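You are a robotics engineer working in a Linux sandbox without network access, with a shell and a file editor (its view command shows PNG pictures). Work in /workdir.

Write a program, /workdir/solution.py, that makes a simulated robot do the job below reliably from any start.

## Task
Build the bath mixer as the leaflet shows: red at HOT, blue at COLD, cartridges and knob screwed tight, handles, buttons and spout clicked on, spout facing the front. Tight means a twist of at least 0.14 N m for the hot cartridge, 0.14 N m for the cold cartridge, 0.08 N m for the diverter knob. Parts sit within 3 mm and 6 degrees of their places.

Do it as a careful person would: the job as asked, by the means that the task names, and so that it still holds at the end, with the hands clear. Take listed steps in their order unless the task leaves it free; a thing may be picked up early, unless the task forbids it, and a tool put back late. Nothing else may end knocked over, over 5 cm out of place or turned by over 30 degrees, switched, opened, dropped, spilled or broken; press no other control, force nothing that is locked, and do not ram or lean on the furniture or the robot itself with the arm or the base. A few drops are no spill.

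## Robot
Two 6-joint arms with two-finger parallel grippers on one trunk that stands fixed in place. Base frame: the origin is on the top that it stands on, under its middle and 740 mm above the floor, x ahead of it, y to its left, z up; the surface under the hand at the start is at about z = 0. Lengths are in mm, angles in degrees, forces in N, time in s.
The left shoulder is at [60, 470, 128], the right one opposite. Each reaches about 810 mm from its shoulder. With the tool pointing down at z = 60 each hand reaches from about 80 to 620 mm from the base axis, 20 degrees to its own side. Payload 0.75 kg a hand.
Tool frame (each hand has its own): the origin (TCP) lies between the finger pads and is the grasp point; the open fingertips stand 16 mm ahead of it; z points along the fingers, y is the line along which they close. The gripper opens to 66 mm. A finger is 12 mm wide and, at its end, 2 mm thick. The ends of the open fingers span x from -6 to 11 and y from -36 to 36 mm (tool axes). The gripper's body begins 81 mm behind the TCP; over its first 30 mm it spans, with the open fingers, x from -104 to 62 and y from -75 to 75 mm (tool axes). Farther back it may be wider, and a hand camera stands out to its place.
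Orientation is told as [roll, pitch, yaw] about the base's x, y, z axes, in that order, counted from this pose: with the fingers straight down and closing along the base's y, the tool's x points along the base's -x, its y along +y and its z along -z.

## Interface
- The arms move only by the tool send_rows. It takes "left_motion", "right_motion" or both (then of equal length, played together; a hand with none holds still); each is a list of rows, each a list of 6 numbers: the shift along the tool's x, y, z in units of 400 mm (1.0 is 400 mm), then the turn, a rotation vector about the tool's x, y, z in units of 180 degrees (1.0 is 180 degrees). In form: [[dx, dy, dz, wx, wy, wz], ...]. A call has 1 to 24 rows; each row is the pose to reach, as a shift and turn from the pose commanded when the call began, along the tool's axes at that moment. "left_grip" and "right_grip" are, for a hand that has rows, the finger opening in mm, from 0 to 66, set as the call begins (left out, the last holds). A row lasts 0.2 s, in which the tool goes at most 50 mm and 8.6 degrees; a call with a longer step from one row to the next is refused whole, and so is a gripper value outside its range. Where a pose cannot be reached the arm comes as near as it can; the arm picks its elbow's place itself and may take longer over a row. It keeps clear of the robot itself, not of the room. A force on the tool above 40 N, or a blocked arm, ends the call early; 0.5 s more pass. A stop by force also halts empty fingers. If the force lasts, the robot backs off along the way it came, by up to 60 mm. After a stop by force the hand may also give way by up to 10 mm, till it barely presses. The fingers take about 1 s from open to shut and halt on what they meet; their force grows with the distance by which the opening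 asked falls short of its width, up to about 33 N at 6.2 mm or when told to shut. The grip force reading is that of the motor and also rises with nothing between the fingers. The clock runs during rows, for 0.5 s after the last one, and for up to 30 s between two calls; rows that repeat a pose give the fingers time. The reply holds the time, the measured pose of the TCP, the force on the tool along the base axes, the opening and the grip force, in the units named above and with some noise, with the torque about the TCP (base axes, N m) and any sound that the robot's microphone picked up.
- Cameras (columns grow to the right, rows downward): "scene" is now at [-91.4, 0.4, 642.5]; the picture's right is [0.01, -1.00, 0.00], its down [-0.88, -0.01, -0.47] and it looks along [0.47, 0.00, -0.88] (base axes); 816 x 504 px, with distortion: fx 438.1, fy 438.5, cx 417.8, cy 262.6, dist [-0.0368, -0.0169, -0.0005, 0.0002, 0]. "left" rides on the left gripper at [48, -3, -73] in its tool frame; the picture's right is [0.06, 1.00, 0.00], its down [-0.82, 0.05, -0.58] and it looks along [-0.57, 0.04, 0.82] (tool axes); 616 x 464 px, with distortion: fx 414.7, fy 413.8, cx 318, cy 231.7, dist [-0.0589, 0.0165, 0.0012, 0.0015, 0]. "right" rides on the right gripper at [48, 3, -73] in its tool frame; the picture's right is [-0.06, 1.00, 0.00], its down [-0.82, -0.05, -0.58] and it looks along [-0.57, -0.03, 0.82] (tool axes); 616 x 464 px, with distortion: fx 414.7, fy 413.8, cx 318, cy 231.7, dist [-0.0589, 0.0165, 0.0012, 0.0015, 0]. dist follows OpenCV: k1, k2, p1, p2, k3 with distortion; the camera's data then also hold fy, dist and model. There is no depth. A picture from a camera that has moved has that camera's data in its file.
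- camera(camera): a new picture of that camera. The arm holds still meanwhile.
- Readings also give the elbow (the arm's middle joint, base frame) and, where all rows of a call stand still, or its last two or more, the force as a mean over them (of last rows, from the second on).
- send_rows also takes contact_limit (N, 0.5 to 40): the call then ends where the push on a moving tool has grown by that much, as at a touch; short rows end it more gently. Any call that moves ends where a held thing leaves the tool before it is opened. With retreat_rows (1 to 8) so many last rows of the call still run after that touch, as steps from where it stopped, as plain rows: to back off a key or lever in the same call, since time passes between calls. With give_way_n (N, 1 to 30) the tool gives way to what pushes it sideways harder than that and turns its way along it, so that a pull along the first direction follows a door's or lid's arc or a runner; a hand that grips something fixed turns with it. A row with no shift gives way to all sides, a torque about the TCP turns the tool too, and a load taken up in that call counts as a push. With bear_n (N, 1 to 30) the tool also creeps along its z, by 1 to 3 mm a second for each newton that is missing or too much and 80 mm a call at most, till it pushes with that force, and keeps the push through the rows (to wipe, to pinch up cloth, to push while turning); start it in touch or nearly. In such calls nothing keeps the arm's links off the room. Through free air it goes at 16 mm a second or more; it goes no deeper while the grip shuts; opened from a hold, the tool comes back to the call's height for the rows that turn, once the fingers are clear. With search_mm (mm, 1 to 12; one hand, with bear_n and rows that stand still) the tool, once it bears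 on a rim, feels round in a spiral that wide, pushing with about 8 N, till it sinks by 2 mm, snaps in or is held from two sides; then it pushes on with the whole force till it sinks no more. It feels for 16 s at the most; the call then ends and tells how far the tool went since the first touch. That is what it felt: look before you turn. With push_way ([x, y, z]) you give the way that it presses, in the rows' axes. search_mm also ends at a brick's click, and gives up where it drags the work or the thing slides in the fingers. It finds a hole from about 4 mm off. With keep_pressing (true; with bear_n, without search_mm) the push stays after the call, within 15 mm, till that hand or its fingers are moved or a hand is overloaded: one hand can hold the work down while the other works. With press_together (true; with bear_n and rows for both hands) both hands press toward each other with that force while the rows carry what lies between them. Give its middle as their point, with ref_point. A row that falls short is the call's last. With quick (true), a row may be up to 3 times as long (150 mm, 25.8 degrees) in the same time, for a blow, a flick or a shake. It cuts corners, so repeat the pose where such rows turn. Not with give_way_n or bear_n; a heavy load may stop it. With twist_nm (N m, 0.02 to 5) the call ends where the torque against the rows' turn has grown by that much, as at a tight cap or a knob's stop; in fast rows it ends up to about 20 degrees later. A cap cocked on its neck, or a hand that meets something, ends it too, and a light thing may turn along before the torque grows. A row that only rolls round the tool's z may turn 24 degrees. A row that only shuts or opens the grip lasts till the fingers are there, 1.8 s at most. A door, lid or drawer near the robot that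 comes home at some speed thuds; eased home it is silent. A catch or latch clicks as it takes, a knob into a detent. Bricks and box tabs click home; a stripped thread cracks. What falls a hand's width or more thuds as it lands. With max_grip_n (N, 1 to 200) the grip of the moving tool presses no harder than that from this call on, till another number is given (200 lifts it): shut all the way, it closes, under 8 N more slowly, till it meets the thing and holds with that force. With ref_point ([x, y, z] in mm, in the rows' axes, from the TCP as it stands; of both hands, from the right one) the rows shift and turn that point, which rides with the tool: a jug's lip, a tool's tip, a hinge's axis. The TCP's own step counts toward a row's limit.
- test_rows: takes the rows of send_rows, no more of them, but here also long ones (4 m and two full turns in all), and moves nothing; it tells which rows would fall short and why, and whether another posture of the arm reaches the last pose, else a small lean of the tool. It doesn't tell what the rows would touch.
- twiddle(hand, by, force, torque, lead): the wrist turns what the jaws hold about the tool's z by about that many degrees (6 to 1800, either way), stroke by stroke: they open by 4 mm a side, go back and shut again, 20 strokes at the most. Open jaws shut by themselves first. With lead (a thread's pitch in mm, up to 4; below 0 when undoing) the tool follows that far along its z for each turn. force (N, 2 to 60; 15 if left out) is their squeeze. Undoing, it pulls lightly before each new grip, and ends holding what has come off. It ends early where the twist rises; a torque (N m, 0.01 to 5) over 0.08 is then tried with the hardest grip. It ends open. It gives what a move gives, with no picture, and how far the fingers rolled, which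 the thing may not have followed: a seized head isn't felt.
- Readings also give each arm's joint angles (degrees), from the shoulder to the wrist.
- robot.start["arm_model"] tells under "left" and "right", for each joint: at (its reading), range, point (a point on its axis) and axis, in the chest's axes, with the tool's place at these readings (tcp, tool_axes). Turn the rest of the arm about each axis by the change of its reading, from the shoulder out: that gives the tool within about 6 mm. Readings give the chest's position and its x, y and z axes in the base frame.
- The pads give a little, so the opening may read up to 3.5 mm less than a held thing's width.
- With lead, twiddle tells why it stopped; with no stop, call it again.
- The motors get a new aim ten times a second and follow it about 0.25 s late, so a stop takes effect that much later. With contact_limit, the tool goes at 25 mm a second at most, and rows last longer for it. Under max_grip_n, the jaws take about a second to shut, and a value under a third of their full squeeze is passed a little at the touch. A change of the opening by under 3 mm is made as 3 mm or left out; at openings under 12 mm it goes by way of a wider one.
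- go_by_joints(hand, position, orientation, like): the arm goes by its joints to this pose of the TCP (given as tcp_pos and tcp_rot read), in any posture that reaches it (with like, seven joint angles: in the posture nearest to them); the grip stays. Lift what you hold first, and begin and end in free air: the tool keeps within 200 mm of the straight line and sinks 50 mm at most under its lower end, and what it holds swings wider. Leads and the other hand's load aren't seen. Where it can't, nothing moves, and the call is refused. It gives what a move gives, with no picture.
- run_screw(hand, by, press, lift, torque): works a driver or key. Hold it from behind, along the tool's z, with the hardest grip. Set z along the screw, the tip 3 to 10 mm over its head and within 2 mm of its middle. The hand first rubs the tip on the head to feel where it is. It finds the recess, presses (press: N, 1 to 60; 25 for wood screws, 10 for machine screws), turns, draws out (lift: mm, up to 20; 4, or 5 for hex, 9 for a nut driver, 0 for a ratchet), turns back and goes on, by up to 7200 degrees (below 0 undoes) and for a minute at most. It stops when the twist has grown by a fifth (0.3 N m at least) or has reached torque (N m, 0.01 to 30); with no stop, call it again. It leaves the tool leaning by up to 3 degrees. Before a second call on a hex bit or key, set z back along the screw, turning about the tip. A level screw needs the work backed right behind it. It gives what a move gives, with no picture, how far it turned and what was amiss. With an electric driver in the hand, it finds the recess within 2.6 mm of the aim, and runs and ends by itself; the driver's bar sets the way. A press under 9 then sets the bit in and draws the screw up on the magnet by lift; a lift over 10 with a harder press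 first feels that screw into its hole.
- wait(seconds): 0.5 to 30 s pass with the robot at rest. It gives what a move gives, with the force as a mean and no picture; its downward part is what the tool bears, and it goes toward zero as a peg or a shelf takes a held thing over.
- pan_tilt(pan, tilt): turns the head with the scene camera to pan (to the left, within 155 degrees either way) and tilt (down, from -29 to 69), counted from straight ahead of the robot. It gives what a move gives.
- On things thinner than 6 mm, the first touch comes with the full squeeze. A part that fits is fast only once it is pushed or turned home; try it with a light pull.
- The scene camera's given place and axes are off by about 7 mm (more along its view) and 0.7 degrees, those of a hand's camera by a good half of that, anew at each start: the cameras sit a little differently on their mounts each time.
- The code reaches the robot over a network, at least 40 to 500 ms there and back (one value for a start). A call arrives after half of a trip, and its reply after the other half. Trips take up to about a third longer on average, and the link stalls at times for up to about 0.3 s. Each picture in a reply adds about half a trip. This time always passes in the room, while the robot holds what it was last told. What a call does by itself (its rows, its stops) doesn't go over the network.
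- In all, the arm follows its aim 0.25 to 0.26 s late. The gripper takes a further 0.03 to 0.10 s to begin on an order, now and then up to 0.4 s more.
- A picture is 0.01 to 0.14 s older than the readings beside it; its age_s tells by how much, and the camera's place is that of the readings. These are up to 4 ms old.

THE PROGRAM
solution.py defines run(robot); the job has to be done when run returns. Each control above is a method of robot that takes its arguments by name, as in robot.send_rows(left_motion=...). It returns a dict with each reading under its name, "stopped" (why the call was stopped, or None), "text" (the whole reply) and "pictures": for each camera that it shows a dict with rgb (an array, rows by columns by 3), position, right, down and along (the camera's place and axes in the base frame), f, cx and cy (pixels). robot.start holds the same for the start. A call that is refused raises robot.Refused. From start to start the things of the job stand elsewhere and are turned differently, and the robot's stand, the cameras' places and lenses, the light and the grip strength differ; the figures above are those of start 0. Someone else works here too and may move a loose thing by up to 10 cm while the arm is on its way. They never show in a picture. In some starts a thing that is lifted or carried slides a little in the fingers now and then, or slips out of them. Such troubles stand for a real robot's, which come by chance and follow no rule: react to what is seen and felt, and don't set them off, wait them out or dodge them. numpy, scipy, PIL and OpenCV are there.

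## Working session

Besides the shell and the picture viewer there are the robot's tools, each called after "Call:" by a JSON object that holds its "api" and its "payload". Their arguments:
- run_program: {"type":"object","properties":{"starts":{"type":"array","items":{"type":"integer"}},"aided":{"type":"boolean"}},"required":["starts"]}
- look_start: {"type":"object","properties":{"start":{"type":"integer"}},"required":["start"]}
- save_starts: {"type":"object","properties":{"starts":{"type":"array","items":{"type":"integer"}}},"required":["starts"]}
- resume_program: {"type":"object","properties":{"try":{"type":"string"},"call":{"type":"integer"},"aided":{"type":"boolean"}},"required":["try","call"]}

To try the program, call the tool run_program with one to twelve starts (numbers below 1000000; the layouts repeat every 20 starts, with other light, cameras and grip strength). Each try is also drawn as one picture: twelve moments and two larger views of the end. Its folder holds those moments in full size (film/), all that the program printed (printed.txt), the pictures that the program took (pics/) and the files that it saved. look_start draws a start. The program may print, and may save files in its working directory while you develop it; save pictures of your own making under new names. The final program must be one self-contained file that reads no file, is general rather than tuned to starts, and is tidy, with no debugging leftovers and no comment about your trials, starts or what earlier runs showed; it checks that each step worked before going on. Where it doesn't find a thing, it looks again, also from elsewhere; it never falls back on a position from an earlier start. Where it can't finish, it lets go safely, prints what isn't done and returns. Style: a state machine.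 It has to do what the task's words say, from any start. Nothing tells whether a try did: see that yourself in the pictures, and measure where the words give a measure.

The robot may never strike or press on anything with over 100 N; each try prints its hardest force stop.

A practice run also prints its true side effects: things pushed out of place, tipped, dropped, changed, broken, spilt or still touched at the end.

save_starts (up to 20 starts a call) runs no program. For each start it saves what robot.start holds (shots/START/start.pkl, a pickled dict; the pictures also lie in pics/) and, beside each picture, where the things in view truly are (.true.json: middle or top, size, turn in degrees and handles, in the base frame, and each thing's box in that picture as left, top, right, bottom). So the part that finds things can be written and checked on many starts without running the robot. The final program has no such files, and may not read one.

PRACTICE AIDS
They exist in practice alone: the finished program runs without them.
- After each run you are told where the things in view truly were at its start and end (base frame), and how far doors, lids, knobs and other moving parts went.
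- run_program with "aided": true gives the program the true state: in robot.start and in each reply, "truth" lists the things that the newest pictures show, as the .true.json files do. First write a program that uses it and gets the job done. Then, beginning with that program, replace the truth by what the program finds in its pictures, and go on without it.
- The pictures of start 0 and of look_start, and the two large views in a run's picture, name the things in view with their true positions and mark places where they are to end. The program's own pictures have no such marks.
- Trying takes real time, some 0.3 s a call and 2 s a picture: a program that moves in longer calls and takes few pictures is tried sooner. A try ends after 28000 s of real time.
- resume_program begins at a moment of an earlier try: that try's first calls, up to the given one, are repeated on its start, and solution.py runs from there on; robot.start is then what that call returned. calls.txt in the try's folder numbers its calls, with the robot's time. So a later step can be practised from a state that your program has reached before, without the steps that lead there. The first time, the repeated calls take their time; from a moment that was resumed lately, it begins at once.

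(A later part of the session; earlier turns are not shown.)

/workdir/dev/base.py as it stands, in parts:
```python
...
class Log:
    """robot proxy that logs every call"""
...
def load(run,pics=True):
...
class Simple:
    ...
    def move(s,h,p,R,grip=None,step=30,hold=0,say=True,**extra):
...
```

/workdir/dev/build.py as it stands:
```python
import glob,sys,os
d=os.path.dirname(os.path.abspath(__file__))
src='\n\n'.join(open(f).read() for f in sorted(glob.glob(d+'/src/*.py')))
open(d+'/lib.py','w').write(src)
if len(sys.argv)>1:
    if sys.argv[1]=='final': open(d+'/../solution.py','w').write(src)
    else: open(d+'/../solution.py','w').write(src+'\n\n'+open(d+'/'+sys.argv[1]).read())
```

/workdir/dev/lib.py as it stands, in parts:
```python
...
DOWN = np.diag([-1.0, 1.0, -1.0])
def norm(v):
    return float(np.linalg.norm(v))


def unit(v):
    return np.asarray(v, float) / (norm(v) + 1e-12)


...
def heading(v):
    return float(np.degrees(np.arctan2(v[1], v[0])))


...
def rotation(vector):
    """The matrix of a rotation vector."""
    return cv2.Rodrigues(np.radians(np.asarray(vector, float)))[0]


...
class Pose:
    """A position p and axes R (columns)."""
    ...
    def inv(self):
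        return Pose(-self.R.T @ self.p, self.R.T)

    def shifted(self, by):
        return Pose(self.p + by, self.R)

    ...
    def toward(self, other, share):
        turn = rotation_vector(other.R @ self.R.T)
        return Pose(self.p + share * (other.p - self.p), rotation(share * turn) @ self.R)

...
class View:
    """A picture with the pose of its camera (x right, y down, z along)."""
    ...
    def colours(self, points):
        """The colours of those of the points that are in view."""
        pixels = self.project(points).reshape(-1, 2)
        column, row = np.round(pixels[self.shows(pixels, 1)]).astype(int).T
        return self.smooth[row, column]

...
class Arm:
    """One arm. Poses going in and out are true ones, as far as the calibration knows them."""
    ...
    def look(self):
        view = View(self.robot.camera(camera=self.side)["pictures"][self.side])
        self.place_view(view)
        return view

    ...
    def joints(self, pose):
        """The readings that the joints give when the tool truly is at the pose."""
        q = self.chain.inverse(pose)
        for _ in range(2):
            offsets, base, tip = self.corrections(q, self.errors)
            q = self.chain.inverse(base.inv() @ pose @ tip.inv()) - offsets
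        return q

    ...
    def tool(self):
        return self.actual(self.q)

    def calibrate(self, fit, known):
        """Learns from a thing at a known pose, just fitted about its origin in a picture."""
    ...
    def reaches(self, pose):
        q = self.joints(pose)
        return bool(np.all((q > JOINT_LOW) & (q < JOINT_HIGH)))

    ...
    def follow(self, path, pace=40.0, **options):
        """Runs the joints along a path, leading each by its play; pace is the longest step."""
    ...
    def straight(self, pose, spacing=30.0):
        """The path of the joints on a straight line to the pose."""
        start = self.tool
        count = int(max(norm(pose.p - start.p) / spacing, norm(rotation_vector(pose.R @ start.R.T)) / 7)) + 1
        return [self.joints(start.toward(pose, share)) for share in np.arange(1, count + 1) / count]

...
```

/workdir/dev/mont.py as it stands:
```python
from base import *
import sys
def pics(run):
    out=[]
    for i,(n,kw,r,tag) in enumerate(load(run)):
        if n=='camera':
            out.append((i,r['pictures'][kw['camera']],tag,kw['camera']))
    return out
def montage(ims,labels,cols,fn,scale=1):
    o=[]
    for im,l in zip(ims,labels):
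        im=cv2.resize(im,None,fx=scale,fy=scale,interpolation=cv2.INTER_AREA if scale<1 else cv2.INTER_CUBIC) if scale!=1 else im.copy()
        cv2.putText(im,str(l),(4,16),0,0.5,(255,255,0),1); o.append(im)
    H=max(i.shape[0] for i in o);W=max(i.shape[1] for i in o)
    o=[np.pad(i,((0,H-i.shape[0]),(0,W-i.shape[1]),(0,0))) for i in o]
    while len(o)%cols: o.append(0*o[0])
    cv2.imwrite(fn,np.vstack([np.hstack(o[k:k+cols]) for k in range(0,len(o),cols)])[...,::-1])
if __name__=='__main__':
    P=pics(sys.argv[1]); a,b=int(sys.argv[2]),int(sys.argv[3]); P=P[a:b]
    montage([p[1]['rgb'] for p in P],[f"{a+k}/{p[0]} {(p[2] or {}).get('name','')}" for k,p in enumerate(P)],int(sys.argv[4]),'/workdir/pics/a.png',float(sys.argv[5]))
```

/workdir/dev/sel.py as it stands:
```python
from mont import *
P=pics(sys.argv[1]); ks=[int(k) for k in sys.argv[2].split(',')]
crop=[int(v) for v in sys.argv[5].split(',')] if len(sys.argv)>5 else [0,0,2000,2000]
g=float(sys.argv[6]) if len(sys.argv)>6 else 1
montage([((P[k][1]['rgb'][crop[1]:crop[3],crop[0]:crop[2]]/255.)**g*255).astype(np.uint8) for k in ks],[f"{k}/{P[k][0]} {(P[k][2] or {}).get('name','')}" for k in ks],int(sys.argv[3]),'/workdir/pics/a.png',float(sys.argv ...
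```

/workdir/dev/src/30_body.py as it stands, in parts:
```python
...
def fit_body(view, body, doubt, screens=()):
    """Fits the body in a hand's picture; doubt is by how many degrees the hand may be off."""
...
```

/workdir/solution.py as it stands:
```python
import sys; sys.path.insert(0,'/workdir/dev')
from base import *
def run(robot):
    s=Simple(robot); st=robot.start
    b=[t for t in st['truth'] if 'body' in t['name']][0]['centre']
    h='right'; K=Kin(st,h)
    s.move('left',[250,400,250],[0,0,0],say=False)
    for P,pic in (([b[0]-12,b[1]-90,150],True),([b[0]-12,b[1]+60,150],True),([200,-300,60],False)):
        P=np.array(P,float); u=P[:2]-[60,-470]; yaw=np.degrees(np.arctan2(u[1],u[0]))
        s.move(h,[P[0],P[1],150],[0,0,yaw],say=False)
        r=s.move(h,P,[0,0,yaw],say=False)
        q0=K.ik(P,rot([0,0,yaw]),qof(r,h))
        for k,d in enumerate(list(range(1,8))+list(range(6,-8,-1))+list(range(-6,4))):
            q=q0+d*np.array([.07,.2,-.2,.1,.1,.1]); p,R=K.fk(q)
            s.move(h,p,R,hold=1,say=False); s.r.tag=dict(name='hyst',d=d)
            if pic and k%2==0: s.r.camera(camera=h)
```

View /workdir/pics/a.png

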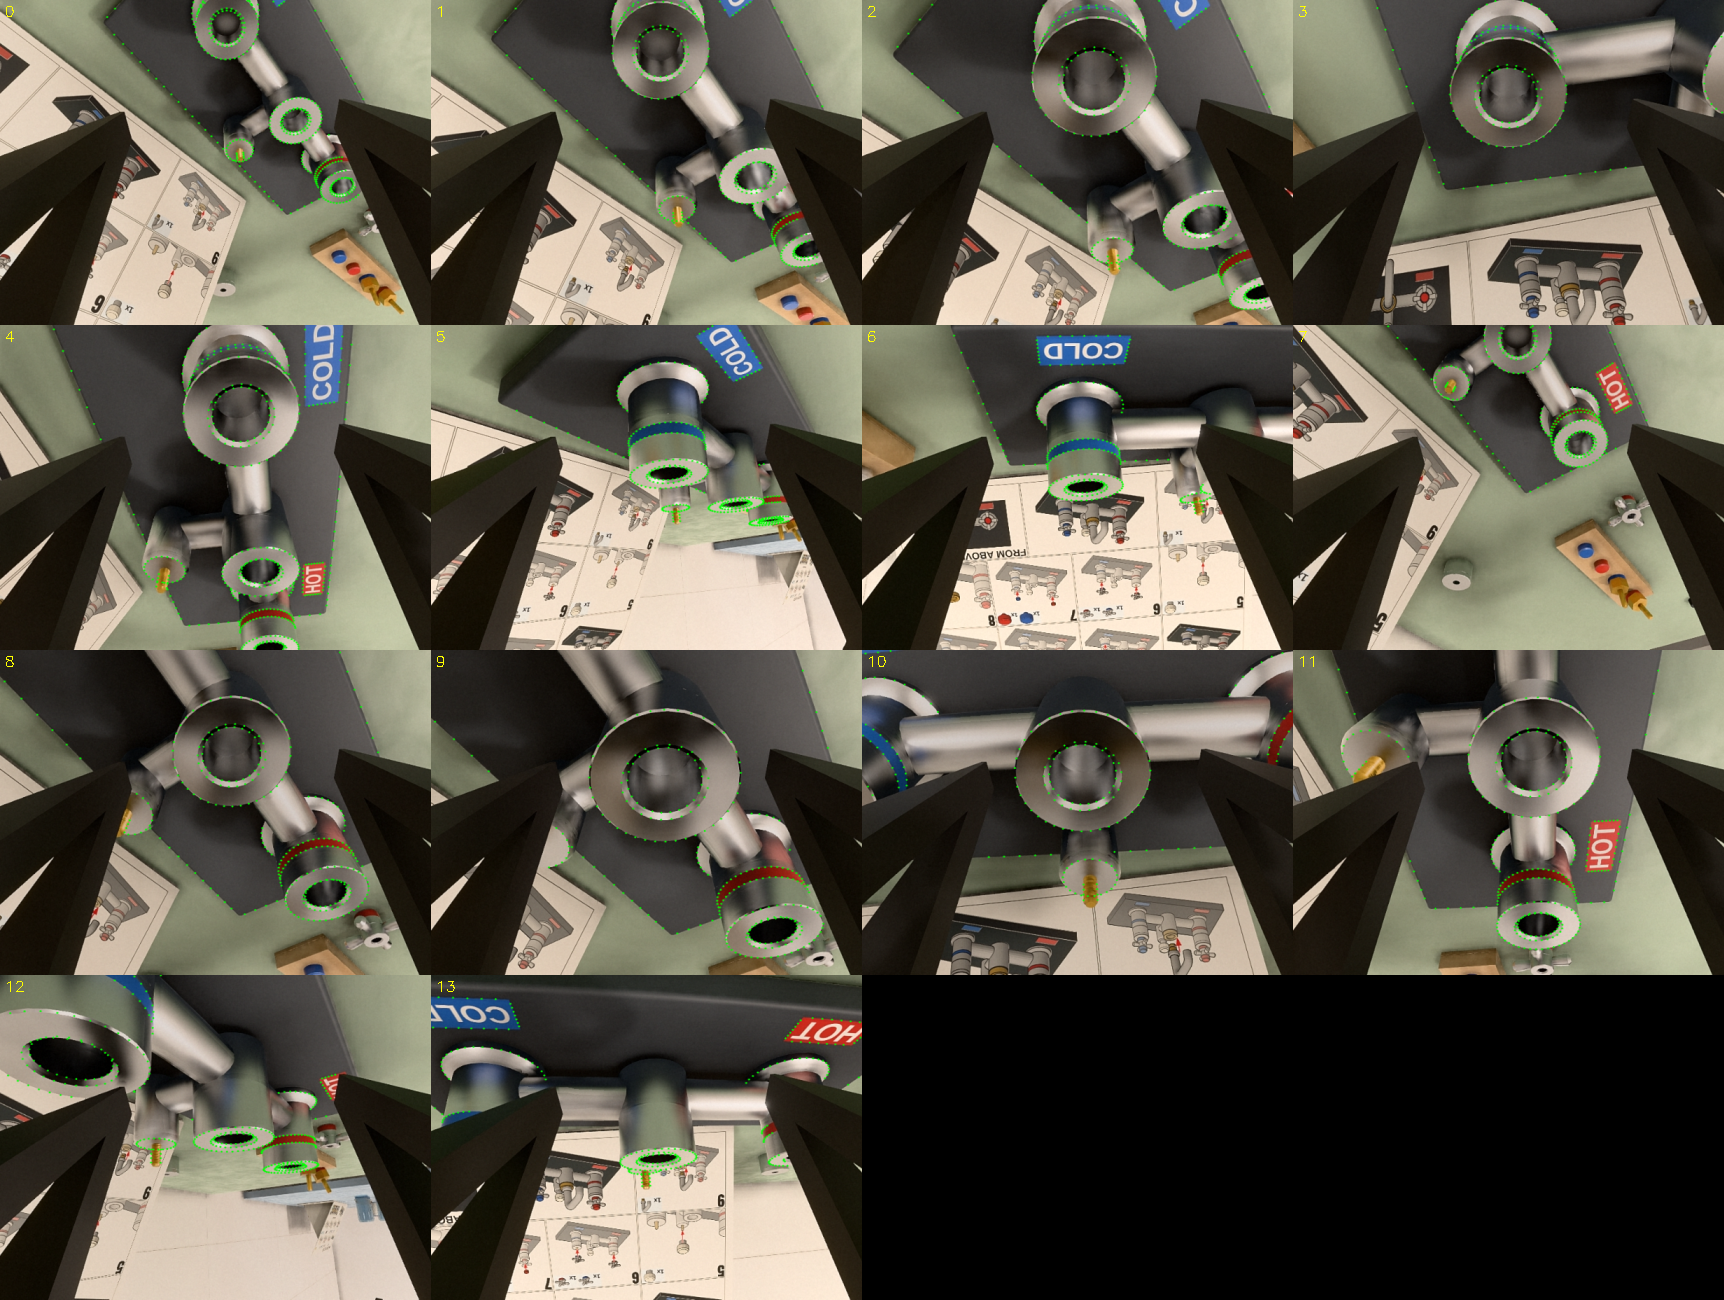

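```bash
cd /workdir/dev; cat > harness.py <<'E'
import sys
sys.path.insert(0,'/workdir/dev')
from base import Log
np.set_printoptions(suppress=True,linewidth=200,precision=2)
def down(p,yaw,lean=np.zeros(3)): return Pose(p,rotation(lean)@rotation(yaw*Z)@DOWN)
def transit(a,pose,z=None):
    t=a.tool; z=z or 200
    path=[]
    up=Pose([*t.p[:2],max(z,t.p[2])],t.R); over=Pose([*pose.p[:2],max(z,pose.p[2])],pose.R)
    while not a.reaches(up) and up.p[2]>t.p[2]: up=up.shifted(unit((a.chain.shoulder-up.p)*[1,1,0])*5)
    while not a.reaches(over) and over.p[2]>pose.p[2]: over=over.shifted(unit((a.chain.shoulder-over.p)*[1,1,0])*5)
    q0,q1=a.joints(up),a.joints(over)
    path=a.straight(up)+list(np.linspace(q0,q1,int(max(np.abs(q1-q0)*[1.6,1.6,1.3,1,1,1])/6)+2)[1:])
    n=int(norm(over.p-pose.p)/30)+1
    path+=[a.joints(over.toward(pose,(k+1)/n)) for k in range(n)]
    return a.follow(path)
def park(a):
    s=1 if a.side=='left' else -1
    transit(a,down(a.chain.shoulder*[1,1,0]+[110,s*190,230],s*60),240)
E
cat > e1.py <<'E'
exec(open('/workdir/dev/harness.py').read())
def run(robot):
    robot=Log(robot); arms={h:Arm(robot,h) for h in('left','right')}
    for a in arms.values(): park(a)
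    T=robot.camera(camera='scene')['truth']
    body=Pose([*[t for t in T if 'body' in t['name']][0]['centre'][:2],0])
    leaf=[t for t in T if 'leaflet' in t['name']][0]
    rng=np.random.default_rng(1)
    for h,a in arms.items():
        S=a.chain.shoulder; n=0; poses=[]
        while len(poses)<22:
            p=np.array([rng.uniform(100,body.p[0]+20),rng.uniform(-450,450),rng.uniform(145,200)])
            d=(body.p-p)[:2]
            if not 60<norm(d)<330 or norm(p[:2])<210 or norm((p-S)[:2])<170: continue
            pose=down(p,heading(d)+rng.uniform(-12,12),rng.normal(0,4,3)*[1,1,0])
            if not a.reaches(pose) or a.joints(pose)[2]<25: continue
            back=pose([-104,0,-81])
            if back[0]>leaf['centre'][0]-130 or norm(back[:2])<200: continue
            poses.append(pose)
        poses.sort(key=lambda p:norm((p.p-body.p)[:2]))
        for pose in poses:
            transit(a,pose,200); errs=[]
            for k in range(5):
                m=a.tool.inv()@pose; errs.append(f'{norm(m.p[:2]):.1f}/{m.p[2]:.1f}')
                if norm(m.p[:2])<.4: break
                a.move(pose)
            robot.tag=dict(name='body'); v=a.look(); robot.tag=None
            f=fit_body(v,body,5 if len(a.sightings)<3 else 3)
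            print(h[0],int(norm((pose.p-S)[:2])),' '.join(errs),'|',(f.pose.p-body.p).round(1),round(f.support,2),f.count)
            if f.support>.5: a.calibrate(f,body)
        print(a.errors); park(a)
E
python3 build.py e1.py
```

```text
(no output)
```

Call:
{"api": "run_program", "payload": {"starts": [5,11,12], "aided": true}}

```text
start 5: the program crashed; ended at 12 s after 3 calls; force stops 0; side effects: none; picture: runs/007_start5/film.png
truly, at the start (base frame, mm): valve seat middle [216.0, 538.0, 6.0], turned -104.0 degrees; valve shroud middle [462.0, 153.0, 14.0], turned -114.0 degrees; valve seat middle [170.0, 149.0, 6.0], turned -88.0 degrees; valve shroud middle [107.0, 94.0, 14.0], turned -59.0 degrees; spout collar middle [313.0, -304.0, 6.0], turned 62.0 degrees; hot cartridge middle [371.0, 486.0, 35.0], turned -91.0 degrees; hot cross handle middle [288.0, 329.0, 14.0], turned -83.0 degrees; hot index button middle [368.0, 381.0, 20.0], turned -91.0 degrees; cold cartridge middle [369.0, 431.0, 35.0], turned -91.0 degrees; cold cross handle middle [76.0, 228.0, 14.0], turned -110.0 degrees; cold index button middle [367.0, 336.0, 20.0], turned -91.0 degrees; bath spout middle [448.0, -222.0, 13.0], turned 94.0 degrees; diverter knob middle [164.0, -221.0, 15.0], turned 95.0 degrees; cartridge block middle [369.0, 411.0, 9.0], turned -91.0 degrees; spout block middle [403.0, -172.0, 36.0], turned -69.0 degrees; bath mixer body middle [320.0, 50.0, 42.0], turned -90.0 degrees
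truly, at the end (base frame, mm): valve seat middle [216.0, 538.0, 6.0], turned -104.0 degrees; valve shroud middle [462.0, 153.0, 14.0], turned -114.0 degrees; valve seat middle [170.0, 149.0, 6.0], turned -88.0 degrees; valve shroud middle [107.0, 94.0, 14.0], turned -59.0 degrees; spout collar middle [313.0, -304.0, 6.0], turned 62.0 degrees; hot cartridge middle [371.0, 486.0, 35.0], turned -91.0 degrees; hot cross handle middle [288.0, 329.0, 14.0], turned -83.0 degrees; hot index button middle [368.0, 381.0, 20.0], turned -91.0 degrees; cold cartridge middle [369.0, 431.0, 35.0], turned -91.0 degrees; cold cross handle middle [76.0, 228.0, 14.0], turned -110.0 degrees; cold index button middle [367.0, 336.0, 20.0], turned -91.0 degrees; bath spout middle [448.0, -222.0, 13.0], turned 94.0 degrees; diverter knob middle [164.0, -221.0, 15.0], turned 95.0 degrees; cartridge block middle [369.0, 411.0, 9.0], turned -91.0 degrees
Traceback (most recent call last):
  File "solution.py", line 661, in run
    body=Pose([*[t for t in T if 'body' in t['name']][0]['centre'][:2],0])
                ~~~~~~~~~~~~~~~~~~~~~~~~~~~~~~~~~~~~~^^^
IndexError: list index out of range

start 11: the program crashed; ended at 15 s after 5 calls; force stops 0; side effects: none; picture: runs/007_start11/film.png
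truly, at the start (base frame, mm): valve seat middle [381.0, 367.0, 6.0], turned -34.0 degrees; valve shroud middle [275.0, 249.0, 14.0], turned -118.0 degrees; valve seat middle [190.0, -87.0, 6.0], turned 152.0 degrees; valve shroud middle [515.0, -68.0, 14.0], turned -165.0 degrees; spout collar middle [196.0, -142.0, 6.0], turned 118.0 degrees; hot cartridge middle [420.0, 265.0, 35.0], turned -60.0 degrees; hot cross handle middle [197.0, 240.0, 14.0], turned 96.0 degrees; hot index button middle [472.0, 174.0, 20.0], turned -60.0 degrees; cold cartridge middle [447.0, 217.0, 35.0], turned -60.0 degrees; cold cross handle middle [315.0, 134.0, 14.0], turned -94.0 degrees; cold index button middle [495.0, 135.0, 20.0], turned -60.0 degrees; bath spout middle [480.0, -428.0, 62.0], turned -90.0 degrees; diverter knob middle [364.0, -429.0, 15.0], turned -71.0 degrees; bath mixer body middle [370.0, -150.0, 42.0], turned -90.0 degrees; cartridge block middle [457.0, 200.0, 9.0], turned -60.0 degrees; spout block middle [482.0, -428.0, 36.0], turned -90.0 degrees
truly, at the end (base frame, mm): valve seat middle [381.0, 367.0, 6.0], turned -34.0 degrees; valve shroud middle [275.0, 249.0, 14.0], turned -118.0 degrees; valve seat middle [190.0, -87.0, 6.0], turned 152.0 degrees; valve shroud middle [515.0, -68.0, 14.0], turned -165.0 degrees; spout collar middle [196.0, -142.0, 6.0], turned 118.0 degrees; hot cartridge middle [420.0, 265.0, 35.0], turned -60.0 degrees; hot cross handle middle [197.0, 240.0, 14.0], turned 96.0 degrees; hot index button middle [472.0, 174.0, 20.0], turned -60.0 degrees; cold cartridge middle [447.0, 217.0, 35.0], turned -60.0 degrees; cold cross handle middle [315.0, 134.0, 14.0], turned -94.0 degrees; cold index button middle [495.0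, 135.0, 20.0], turned -60.0 degrees; bath spout middle [480.0, -428.0, 62.0], turned -90.0 degrees; diverter knob middle [364.0, -429.0, 15.0], turned -71.0 degrees; spout block middle [482.0, -428.0, 36.0], turned -90.0 degrees
Traceback (most recent call last):
  File "solution.py", line 661, in run
    body=Pose([*[t for t in T if 'body' in t['name']][0]['centre'][:2],0])
                ~~~~~~~~~~~~~~~~~~~~~~~~~~~~~~~~~~~~~^^^
IndexError: list index out of range

start 12: the program crashed; ended at 16 s after 5 calls; force stops 0; side effects: none; picture: runs/007_start12/film.png
truly, at the start (base frame, mm): valve seat middle [129.0, 184.0, 6.0], turned -86.0 degrees; valve shroud middle [272.0, 388.0, 14.0], turned 173.0 degrees; valve seat middle [499.0, 115.0, 6.0], turned -178.0 degrees; valve shroud middle [456.0, 171.0, 14.0], turned 164.0 degrees; spout collar middle [142.0, -194.0, 6.0], turned -121.0 degrees; hot cartridge middle [364.0, 318.0, 35.0], turned -100.0 degrees; hot cross handle middle [174.0, 336.0, 14.0], turned -54.0 degrees; hot index button middle [345.0, 214.0, 20.0], turned -100.0 degrees; cold cartridge middle [354.0, 264.0, 35.0], turned -100.0 degrees; cold cross handle middle [199.0, 138.0, 14.0], turned -99.0 degrees; cold index button middle [337.0, 170.0, 20.0], turned -100.0 degrees; bath spout middle [412.0, -338.0, 62.0], turned -126.0 degrees; diverter knob middle [132.0, -337.0, 15.0], turned 4.0 degrees; bath mixer body middle [370.0, -50.0, 42.0], turned -90.0 degrees; cartridge block middle [351.0, 244.0, 9.0], turned -100.0 degrees; spout block middle [414.0, -339.0, 36.0], turned -126.0 degrees
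truly, at the end (base frame, mm): valve seat middle [129.0, 184.0, 6.0], turned -86.0 degrees; valve shroud middle [272.0, 388.0, 14.0], turned 173.0 degrees; valve seat middle [499.0, 115.0, 6.0], turned -178.0 degrees; valve shroud middle [456.0, 171.0, 14.0], turned 164.0 degrees; spout collar middle [142.0, -194.0, 6.0], turned -121.0 degrees; hot cartridge middle [364.0, 318.0, 35.0], turned -100.0 degrees; hot cross handle middle [174.0, 336.0, 14.0], turned -54.0 degrees; hot index button middle [345.0, 214.0, 20.0], turned -100.0 degrees; cold cartridge middle [354.0, 264.0, 35.0], turned -100.0 degrees; cold cross handle middle [199.0, 138.0, 14.0], turned -99.0 degrees; cold index button middle [337.0, 170.0, 20.0], turned -100.0 degrees; bath spout middle [412.0, -338.0, 62.0], turned -126.0 degrees; diverter knob middle [132.0, -337.0, 15.0], turned 4.0 degrees; spout block middle [414.0, -339.0, 36.0], turned -126.0 degrees
Traceback (most recent call last):
  File "solution.py", line 661, in run
    body=Pose([*[t for t in T if 'body' in t['name']][0]['centre'][:2],0])
                ~~~~~~~~~~~~~~~~~~~~~~~~~~~~~~~~~~~~~^^^
IndexError: list index out of range
```

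```bash
cd /workdir/dev; python3 - <<'E'
from dv import *
ims=[];ls=[]
for r in ('007_start5','007_start11','007_start12'):
    for n,kw,rr,tag in load('../runs/'+r):
        if n=='camera': ims.append(rr['pictures']['scene']['rgb']); ls.append(r); print([t['name'] for t in rr['truth']])
for i in (1,9,14): ims.append(pickle.load(open(f'../shots/{i}/start.pkl','rb'))['pictures']['scene']['rgb']); ls.append(i)
montage(ims,ls,2,'../pics/a.png',1)
E
```

```text
['valve seat', 'valve shroud', 'valve seat', 'valve shroud', 'spout collar', 'hot cartridge', 'hot cross handle', 'hot index button', 'cold cartridge', 'cold cross handle', 'cold index button', 'bath spout', 'diverter knob', 'cartridge block']
['valve seat', 'valve shroud', 'valve seat', 'valve shroud', 'spout collar', 'hot cartridge', 'hot cross handle', 'hot index button', 'cold cartridge', 'cold cross handle', 'cold index button', 'bath spout', 'diverter knob', 'spout block']
['valve seat', 'valve shroud', 'valve seat', 'valve shroud', 'spout collar', 'hot cartridge', 'hot cross handle', 'hot index button', 'cold cartridge', 'cold cross handle', 'cold index button', 'bath spout', 'diverter knob', 'spout block']
```

View /workdir/pics/a.png

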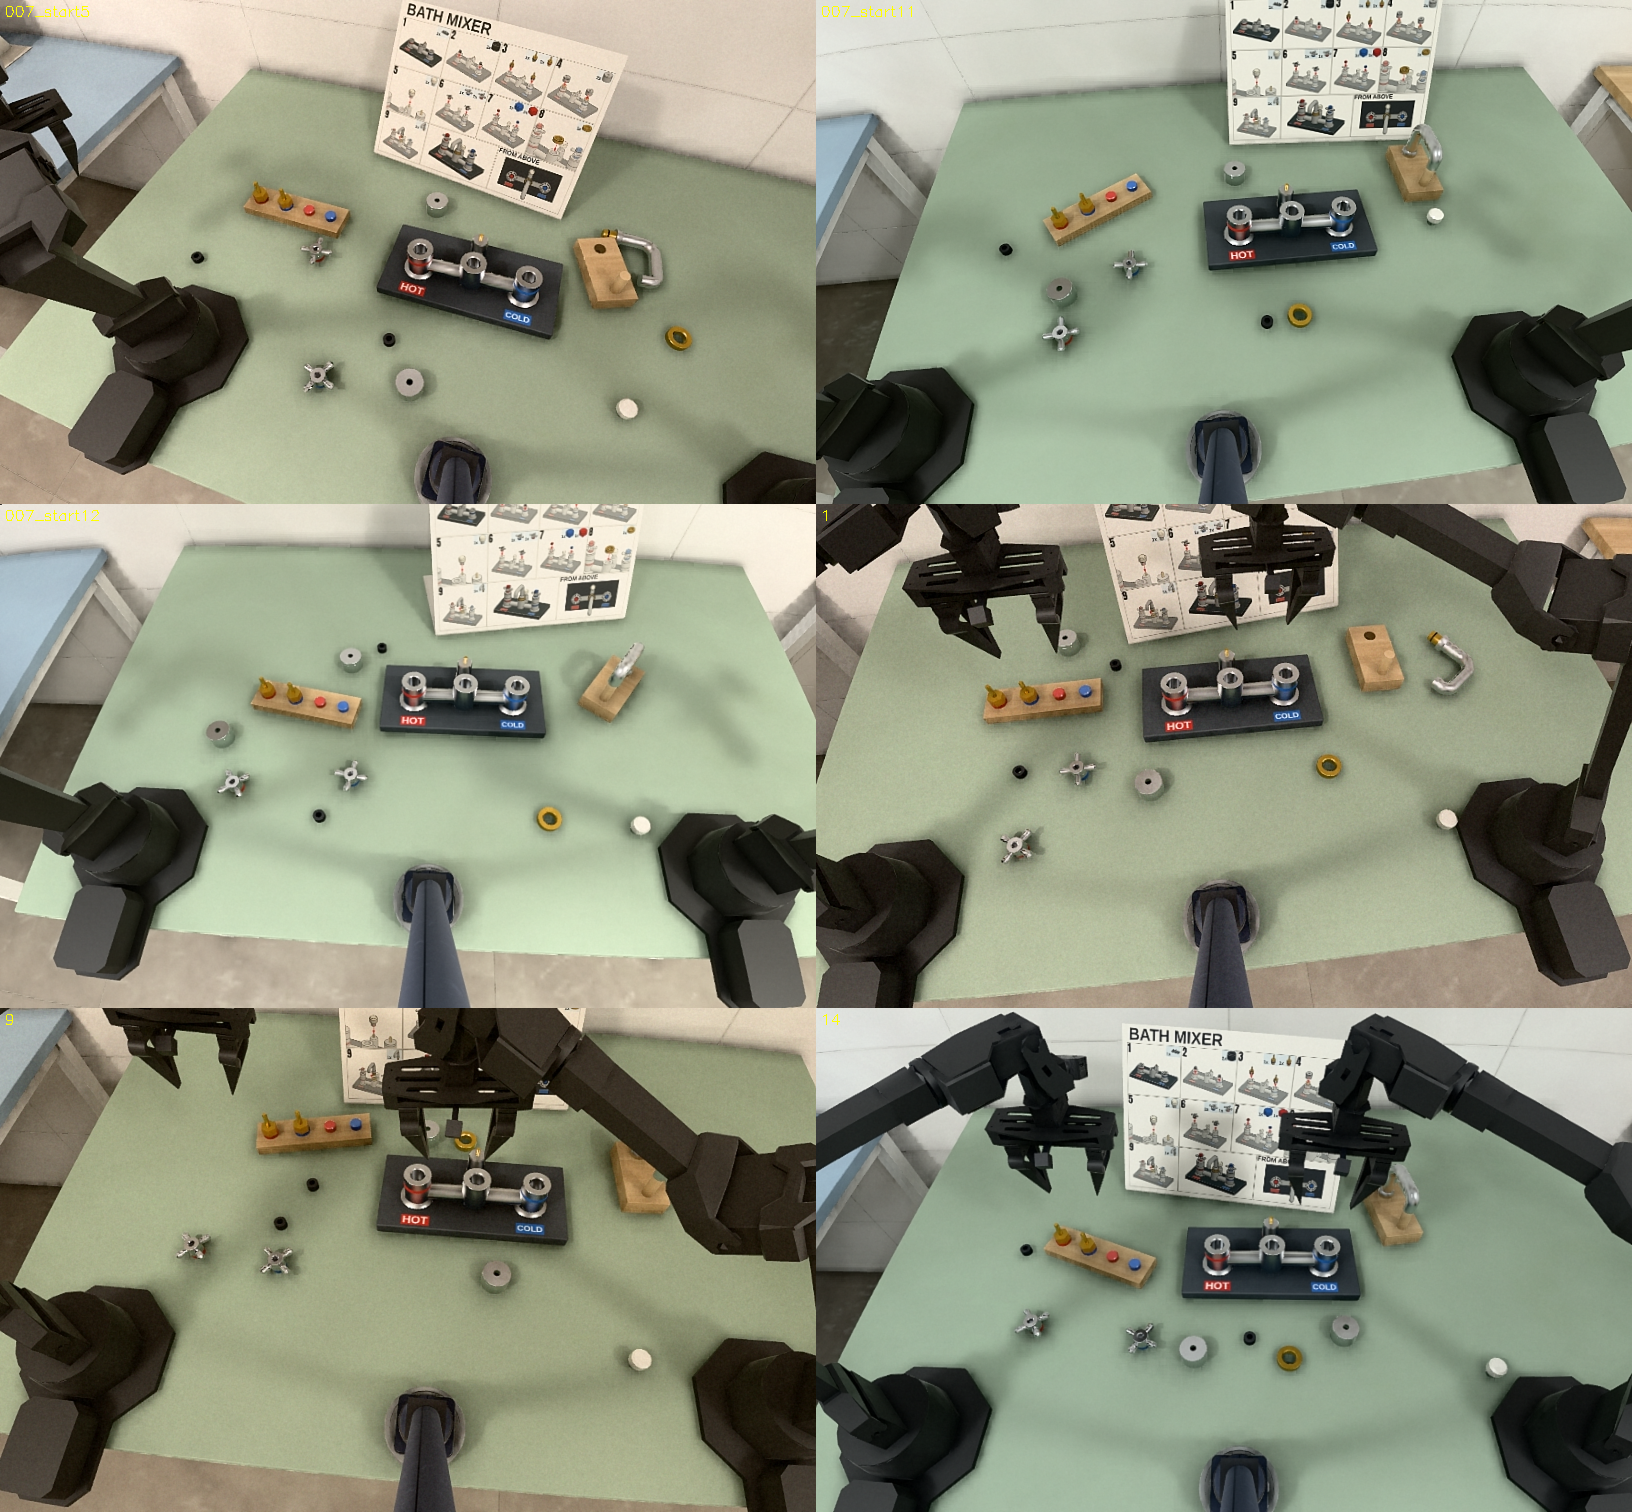

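```bash
cd /workdir/dev; cat >> dv.py <<'E'
def things(i):
    return json.load(open(f'/workdir/shots/{i}/pics/000_scene.true.json'))['things']
def scene(i):
    return View(pickle.load(open(f'/workdir/shots/{i}/start.pkl','rb'))['pictures']['scene'])
E
python3 - <<'E'
from dv import *
import collections
D=collections.defaultdict(list)
ims=[]
for i in range(20):
    v=scene(i); g=np.mgrid[100:600:10,-450:450:10].reshape(2,-1).T
    c=v.colours(np.c_[g,0*g[:,0]]); c=c[(c[:,1]>c[:,0]+3)&(c[:,1]>c[:,2]+3)&(c[:,1]>70)]; tab=np.median(c,0)
    print(i,tab,np.percentile(c[:,1],[2,98]),np.percentile(np.log(c[:,0]/c[:,1]),[2,98]),np.percentile(np.log(c[:,2]/c[:,1]),[2,98]),pickle.load(open(f'/workdir/shots/{i}/start.pkl','rb'))['head pan, tilt'])
    row=[]
    for nm in ('valve seat','valve shroud','spout collar','hot cartridge','cold cartridge','hot cross handle','cold cross handle','hot index button','diverter knob'):
        t=[t for t in things(i) if t['name']==nm]
        if not t: row.append(np.zeros((44,44,3),np.uint8)); continue
        b=t[0]['box']; u,w=(b[0]+b[2])//2,(b[1]+b[3])//2
        row.append(np.pad(v.rgb,((22,22),(22,22),(0,0)))[w:w+44,u:u+44])
    ims.append(np.hstack(row))
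montage(ims,['']*20,2,'../pics/a.png',2.2)
E
```

```text
0 [159.31 173.35 137.89] [ 81.47 210.93] [-0.11 -0.05] [-0.29 -0.17] [0.3, 61.7]
1 [152.5  159.59 132.  ] [ 94.44 186.21] [-0.07 -0.03] [-0.24 -0.17] [-6.0, 62.5]
2 [94.92 98.17 68.33] [ 72.55 107.94] [-0.05 -0.03] [-0.55 -0.35] [6.1, 63.9]
3 [157.96 169.81 142.26] [ 98.67 190.7 ] [-0.09 -0.05] [-0.24 -0.16] [7.2, 60.5]
4 [124.15 135.22 109.59] [ 83.69 156.99] [-0.11 -0.07] [-0.29 -0.19] [-2.5, 53.9]
5 [149.44 155.64 126.73] [103.15 182.49] [-0.05 -0.03] [-0.26 -0.19] [17.5, 56.2]
6 [124.36 137.92 113.36] [ 80.89 163.83] [-0.14 -0.07] [-0.29 -0.17] [-14.5, 53.9]
7 [170.49 186.36 150.72] [ 83.54 211.09] [-0.11 -0.06] [-0.28 -0.16] [-1.3, 60.1]
8 [126.95 136.65 103.47] [ 81.86 152.91] [-0.09 -0.06] [-0.39 -0.26] [-9.5, 60.4]
9 [153.11 158.86 124.19] [ 99.91 176.38] [-0.05 -0.02] [-0.31 -0.22] [4.4, 62.6]
10 [173.02 179.87 144.28] [122.19 199.07] [-0.05 -0.02] [-0.26 -0.2 ] [12.3, 63.0]
11 [156.55 176.36 150.14] [102.25 198.33] [-0.15 -0.07] [-0.22 -0.13] [-5.8, 57.3]
12 [170.33 185.54 155.94] [101.57 211.09] [-0.1  -0.07] [-0.22 -0.15] [3.2, 62.3]
13 [138.24 154.29 129.2 ] [ 86.24 171.35] [-0.14 -0.06] [-0.24 -0.16] [0.0, 59.6]
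14 [140.3  159.35 137.62] [ 92.84 180.03] [-0.17 -0.05] [-0.2  -0.07] [0.8, 55.4]
15 [152.77 171.83 153.12] [105.39 186.12] [-0.14 -0.09] [-0.16 -0.09] [-9.0, 62.8]
16 [135.71 150.93 123.77] [ 90.11 170.39] [-0.13 -0.07] [-0.27 -0.17] [-0.7, 57.6]
17 [122.98 140.92 118.56] [ 80.29 157.88] [-0.18 -0.06] [-0.24 -0.11] [2.9, 54.7]
18 [141.51 154.   125.93] [ 91.41 172.06] [-0.1  -0.07] [-0.26 -0.18] [11.2, 60.8]
19 [160.2  173.01 140.19] [109.03 194.65] [-0.09 -0.06] [-0.27 -0.19] [4.8, 52.7]
```

View /workdir/pics/a.png

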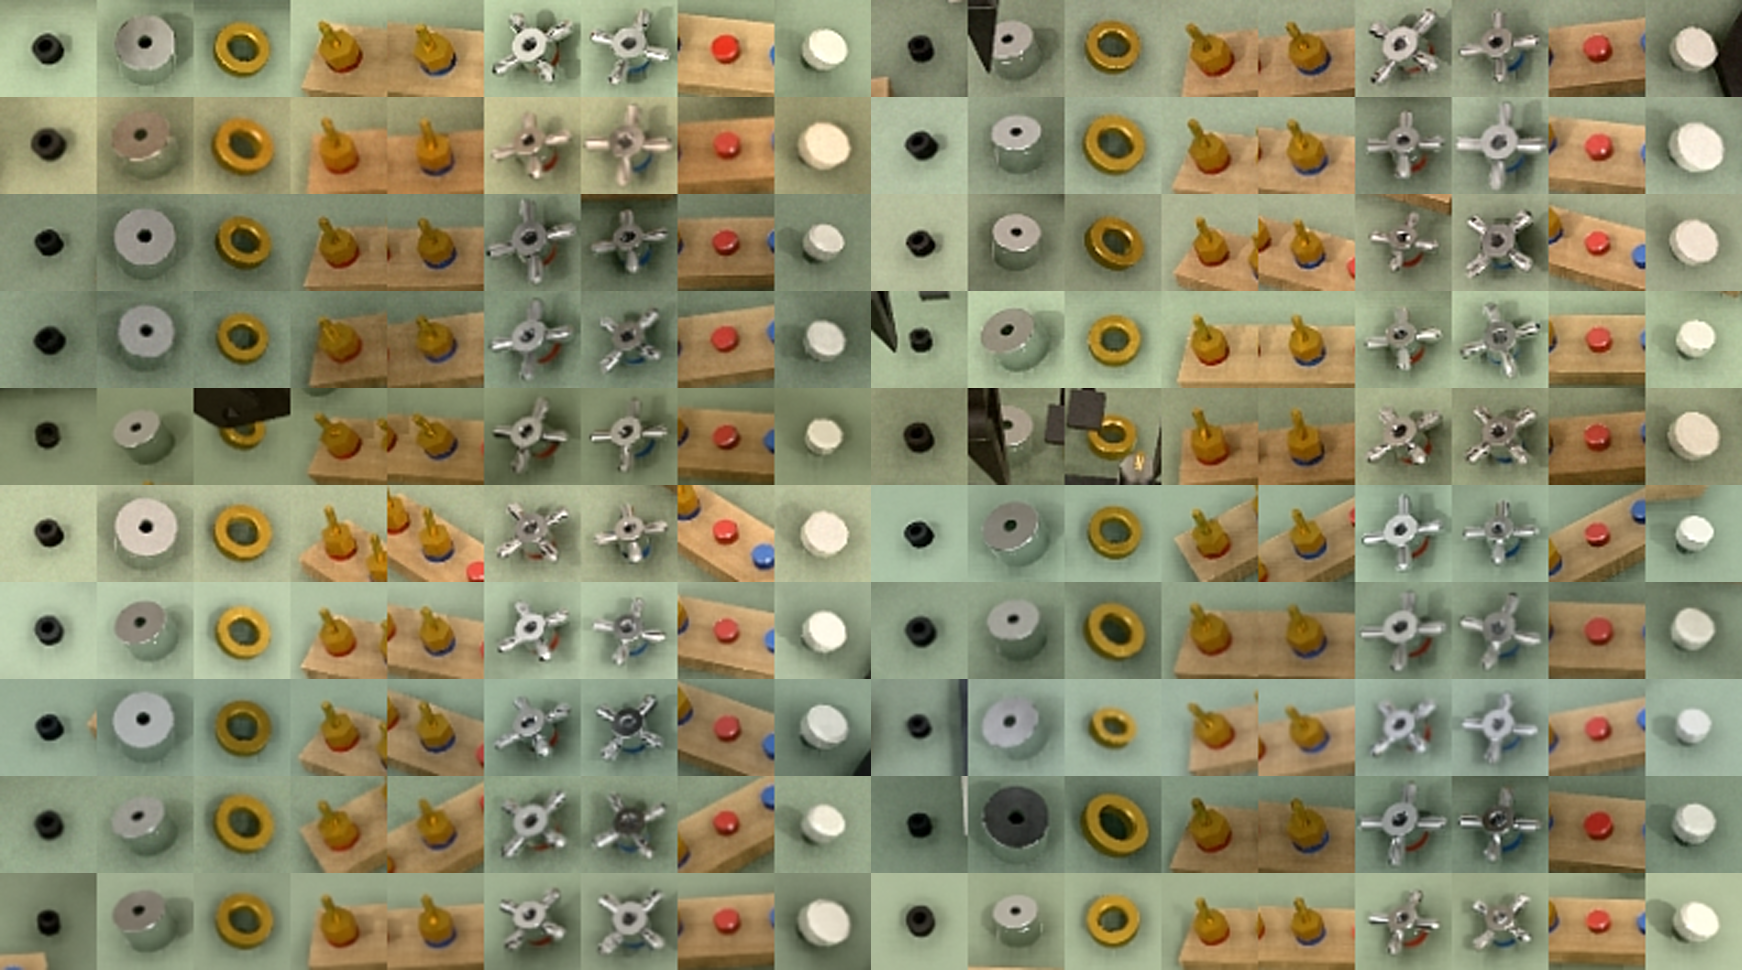

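```bash
cd /workdir/dev; python3 sel.py ../runs/005_start3 16,18,22,30,36,8,14,32,28 3 1.9 150,10,460,380 0.8
```

```text
(no output)
```

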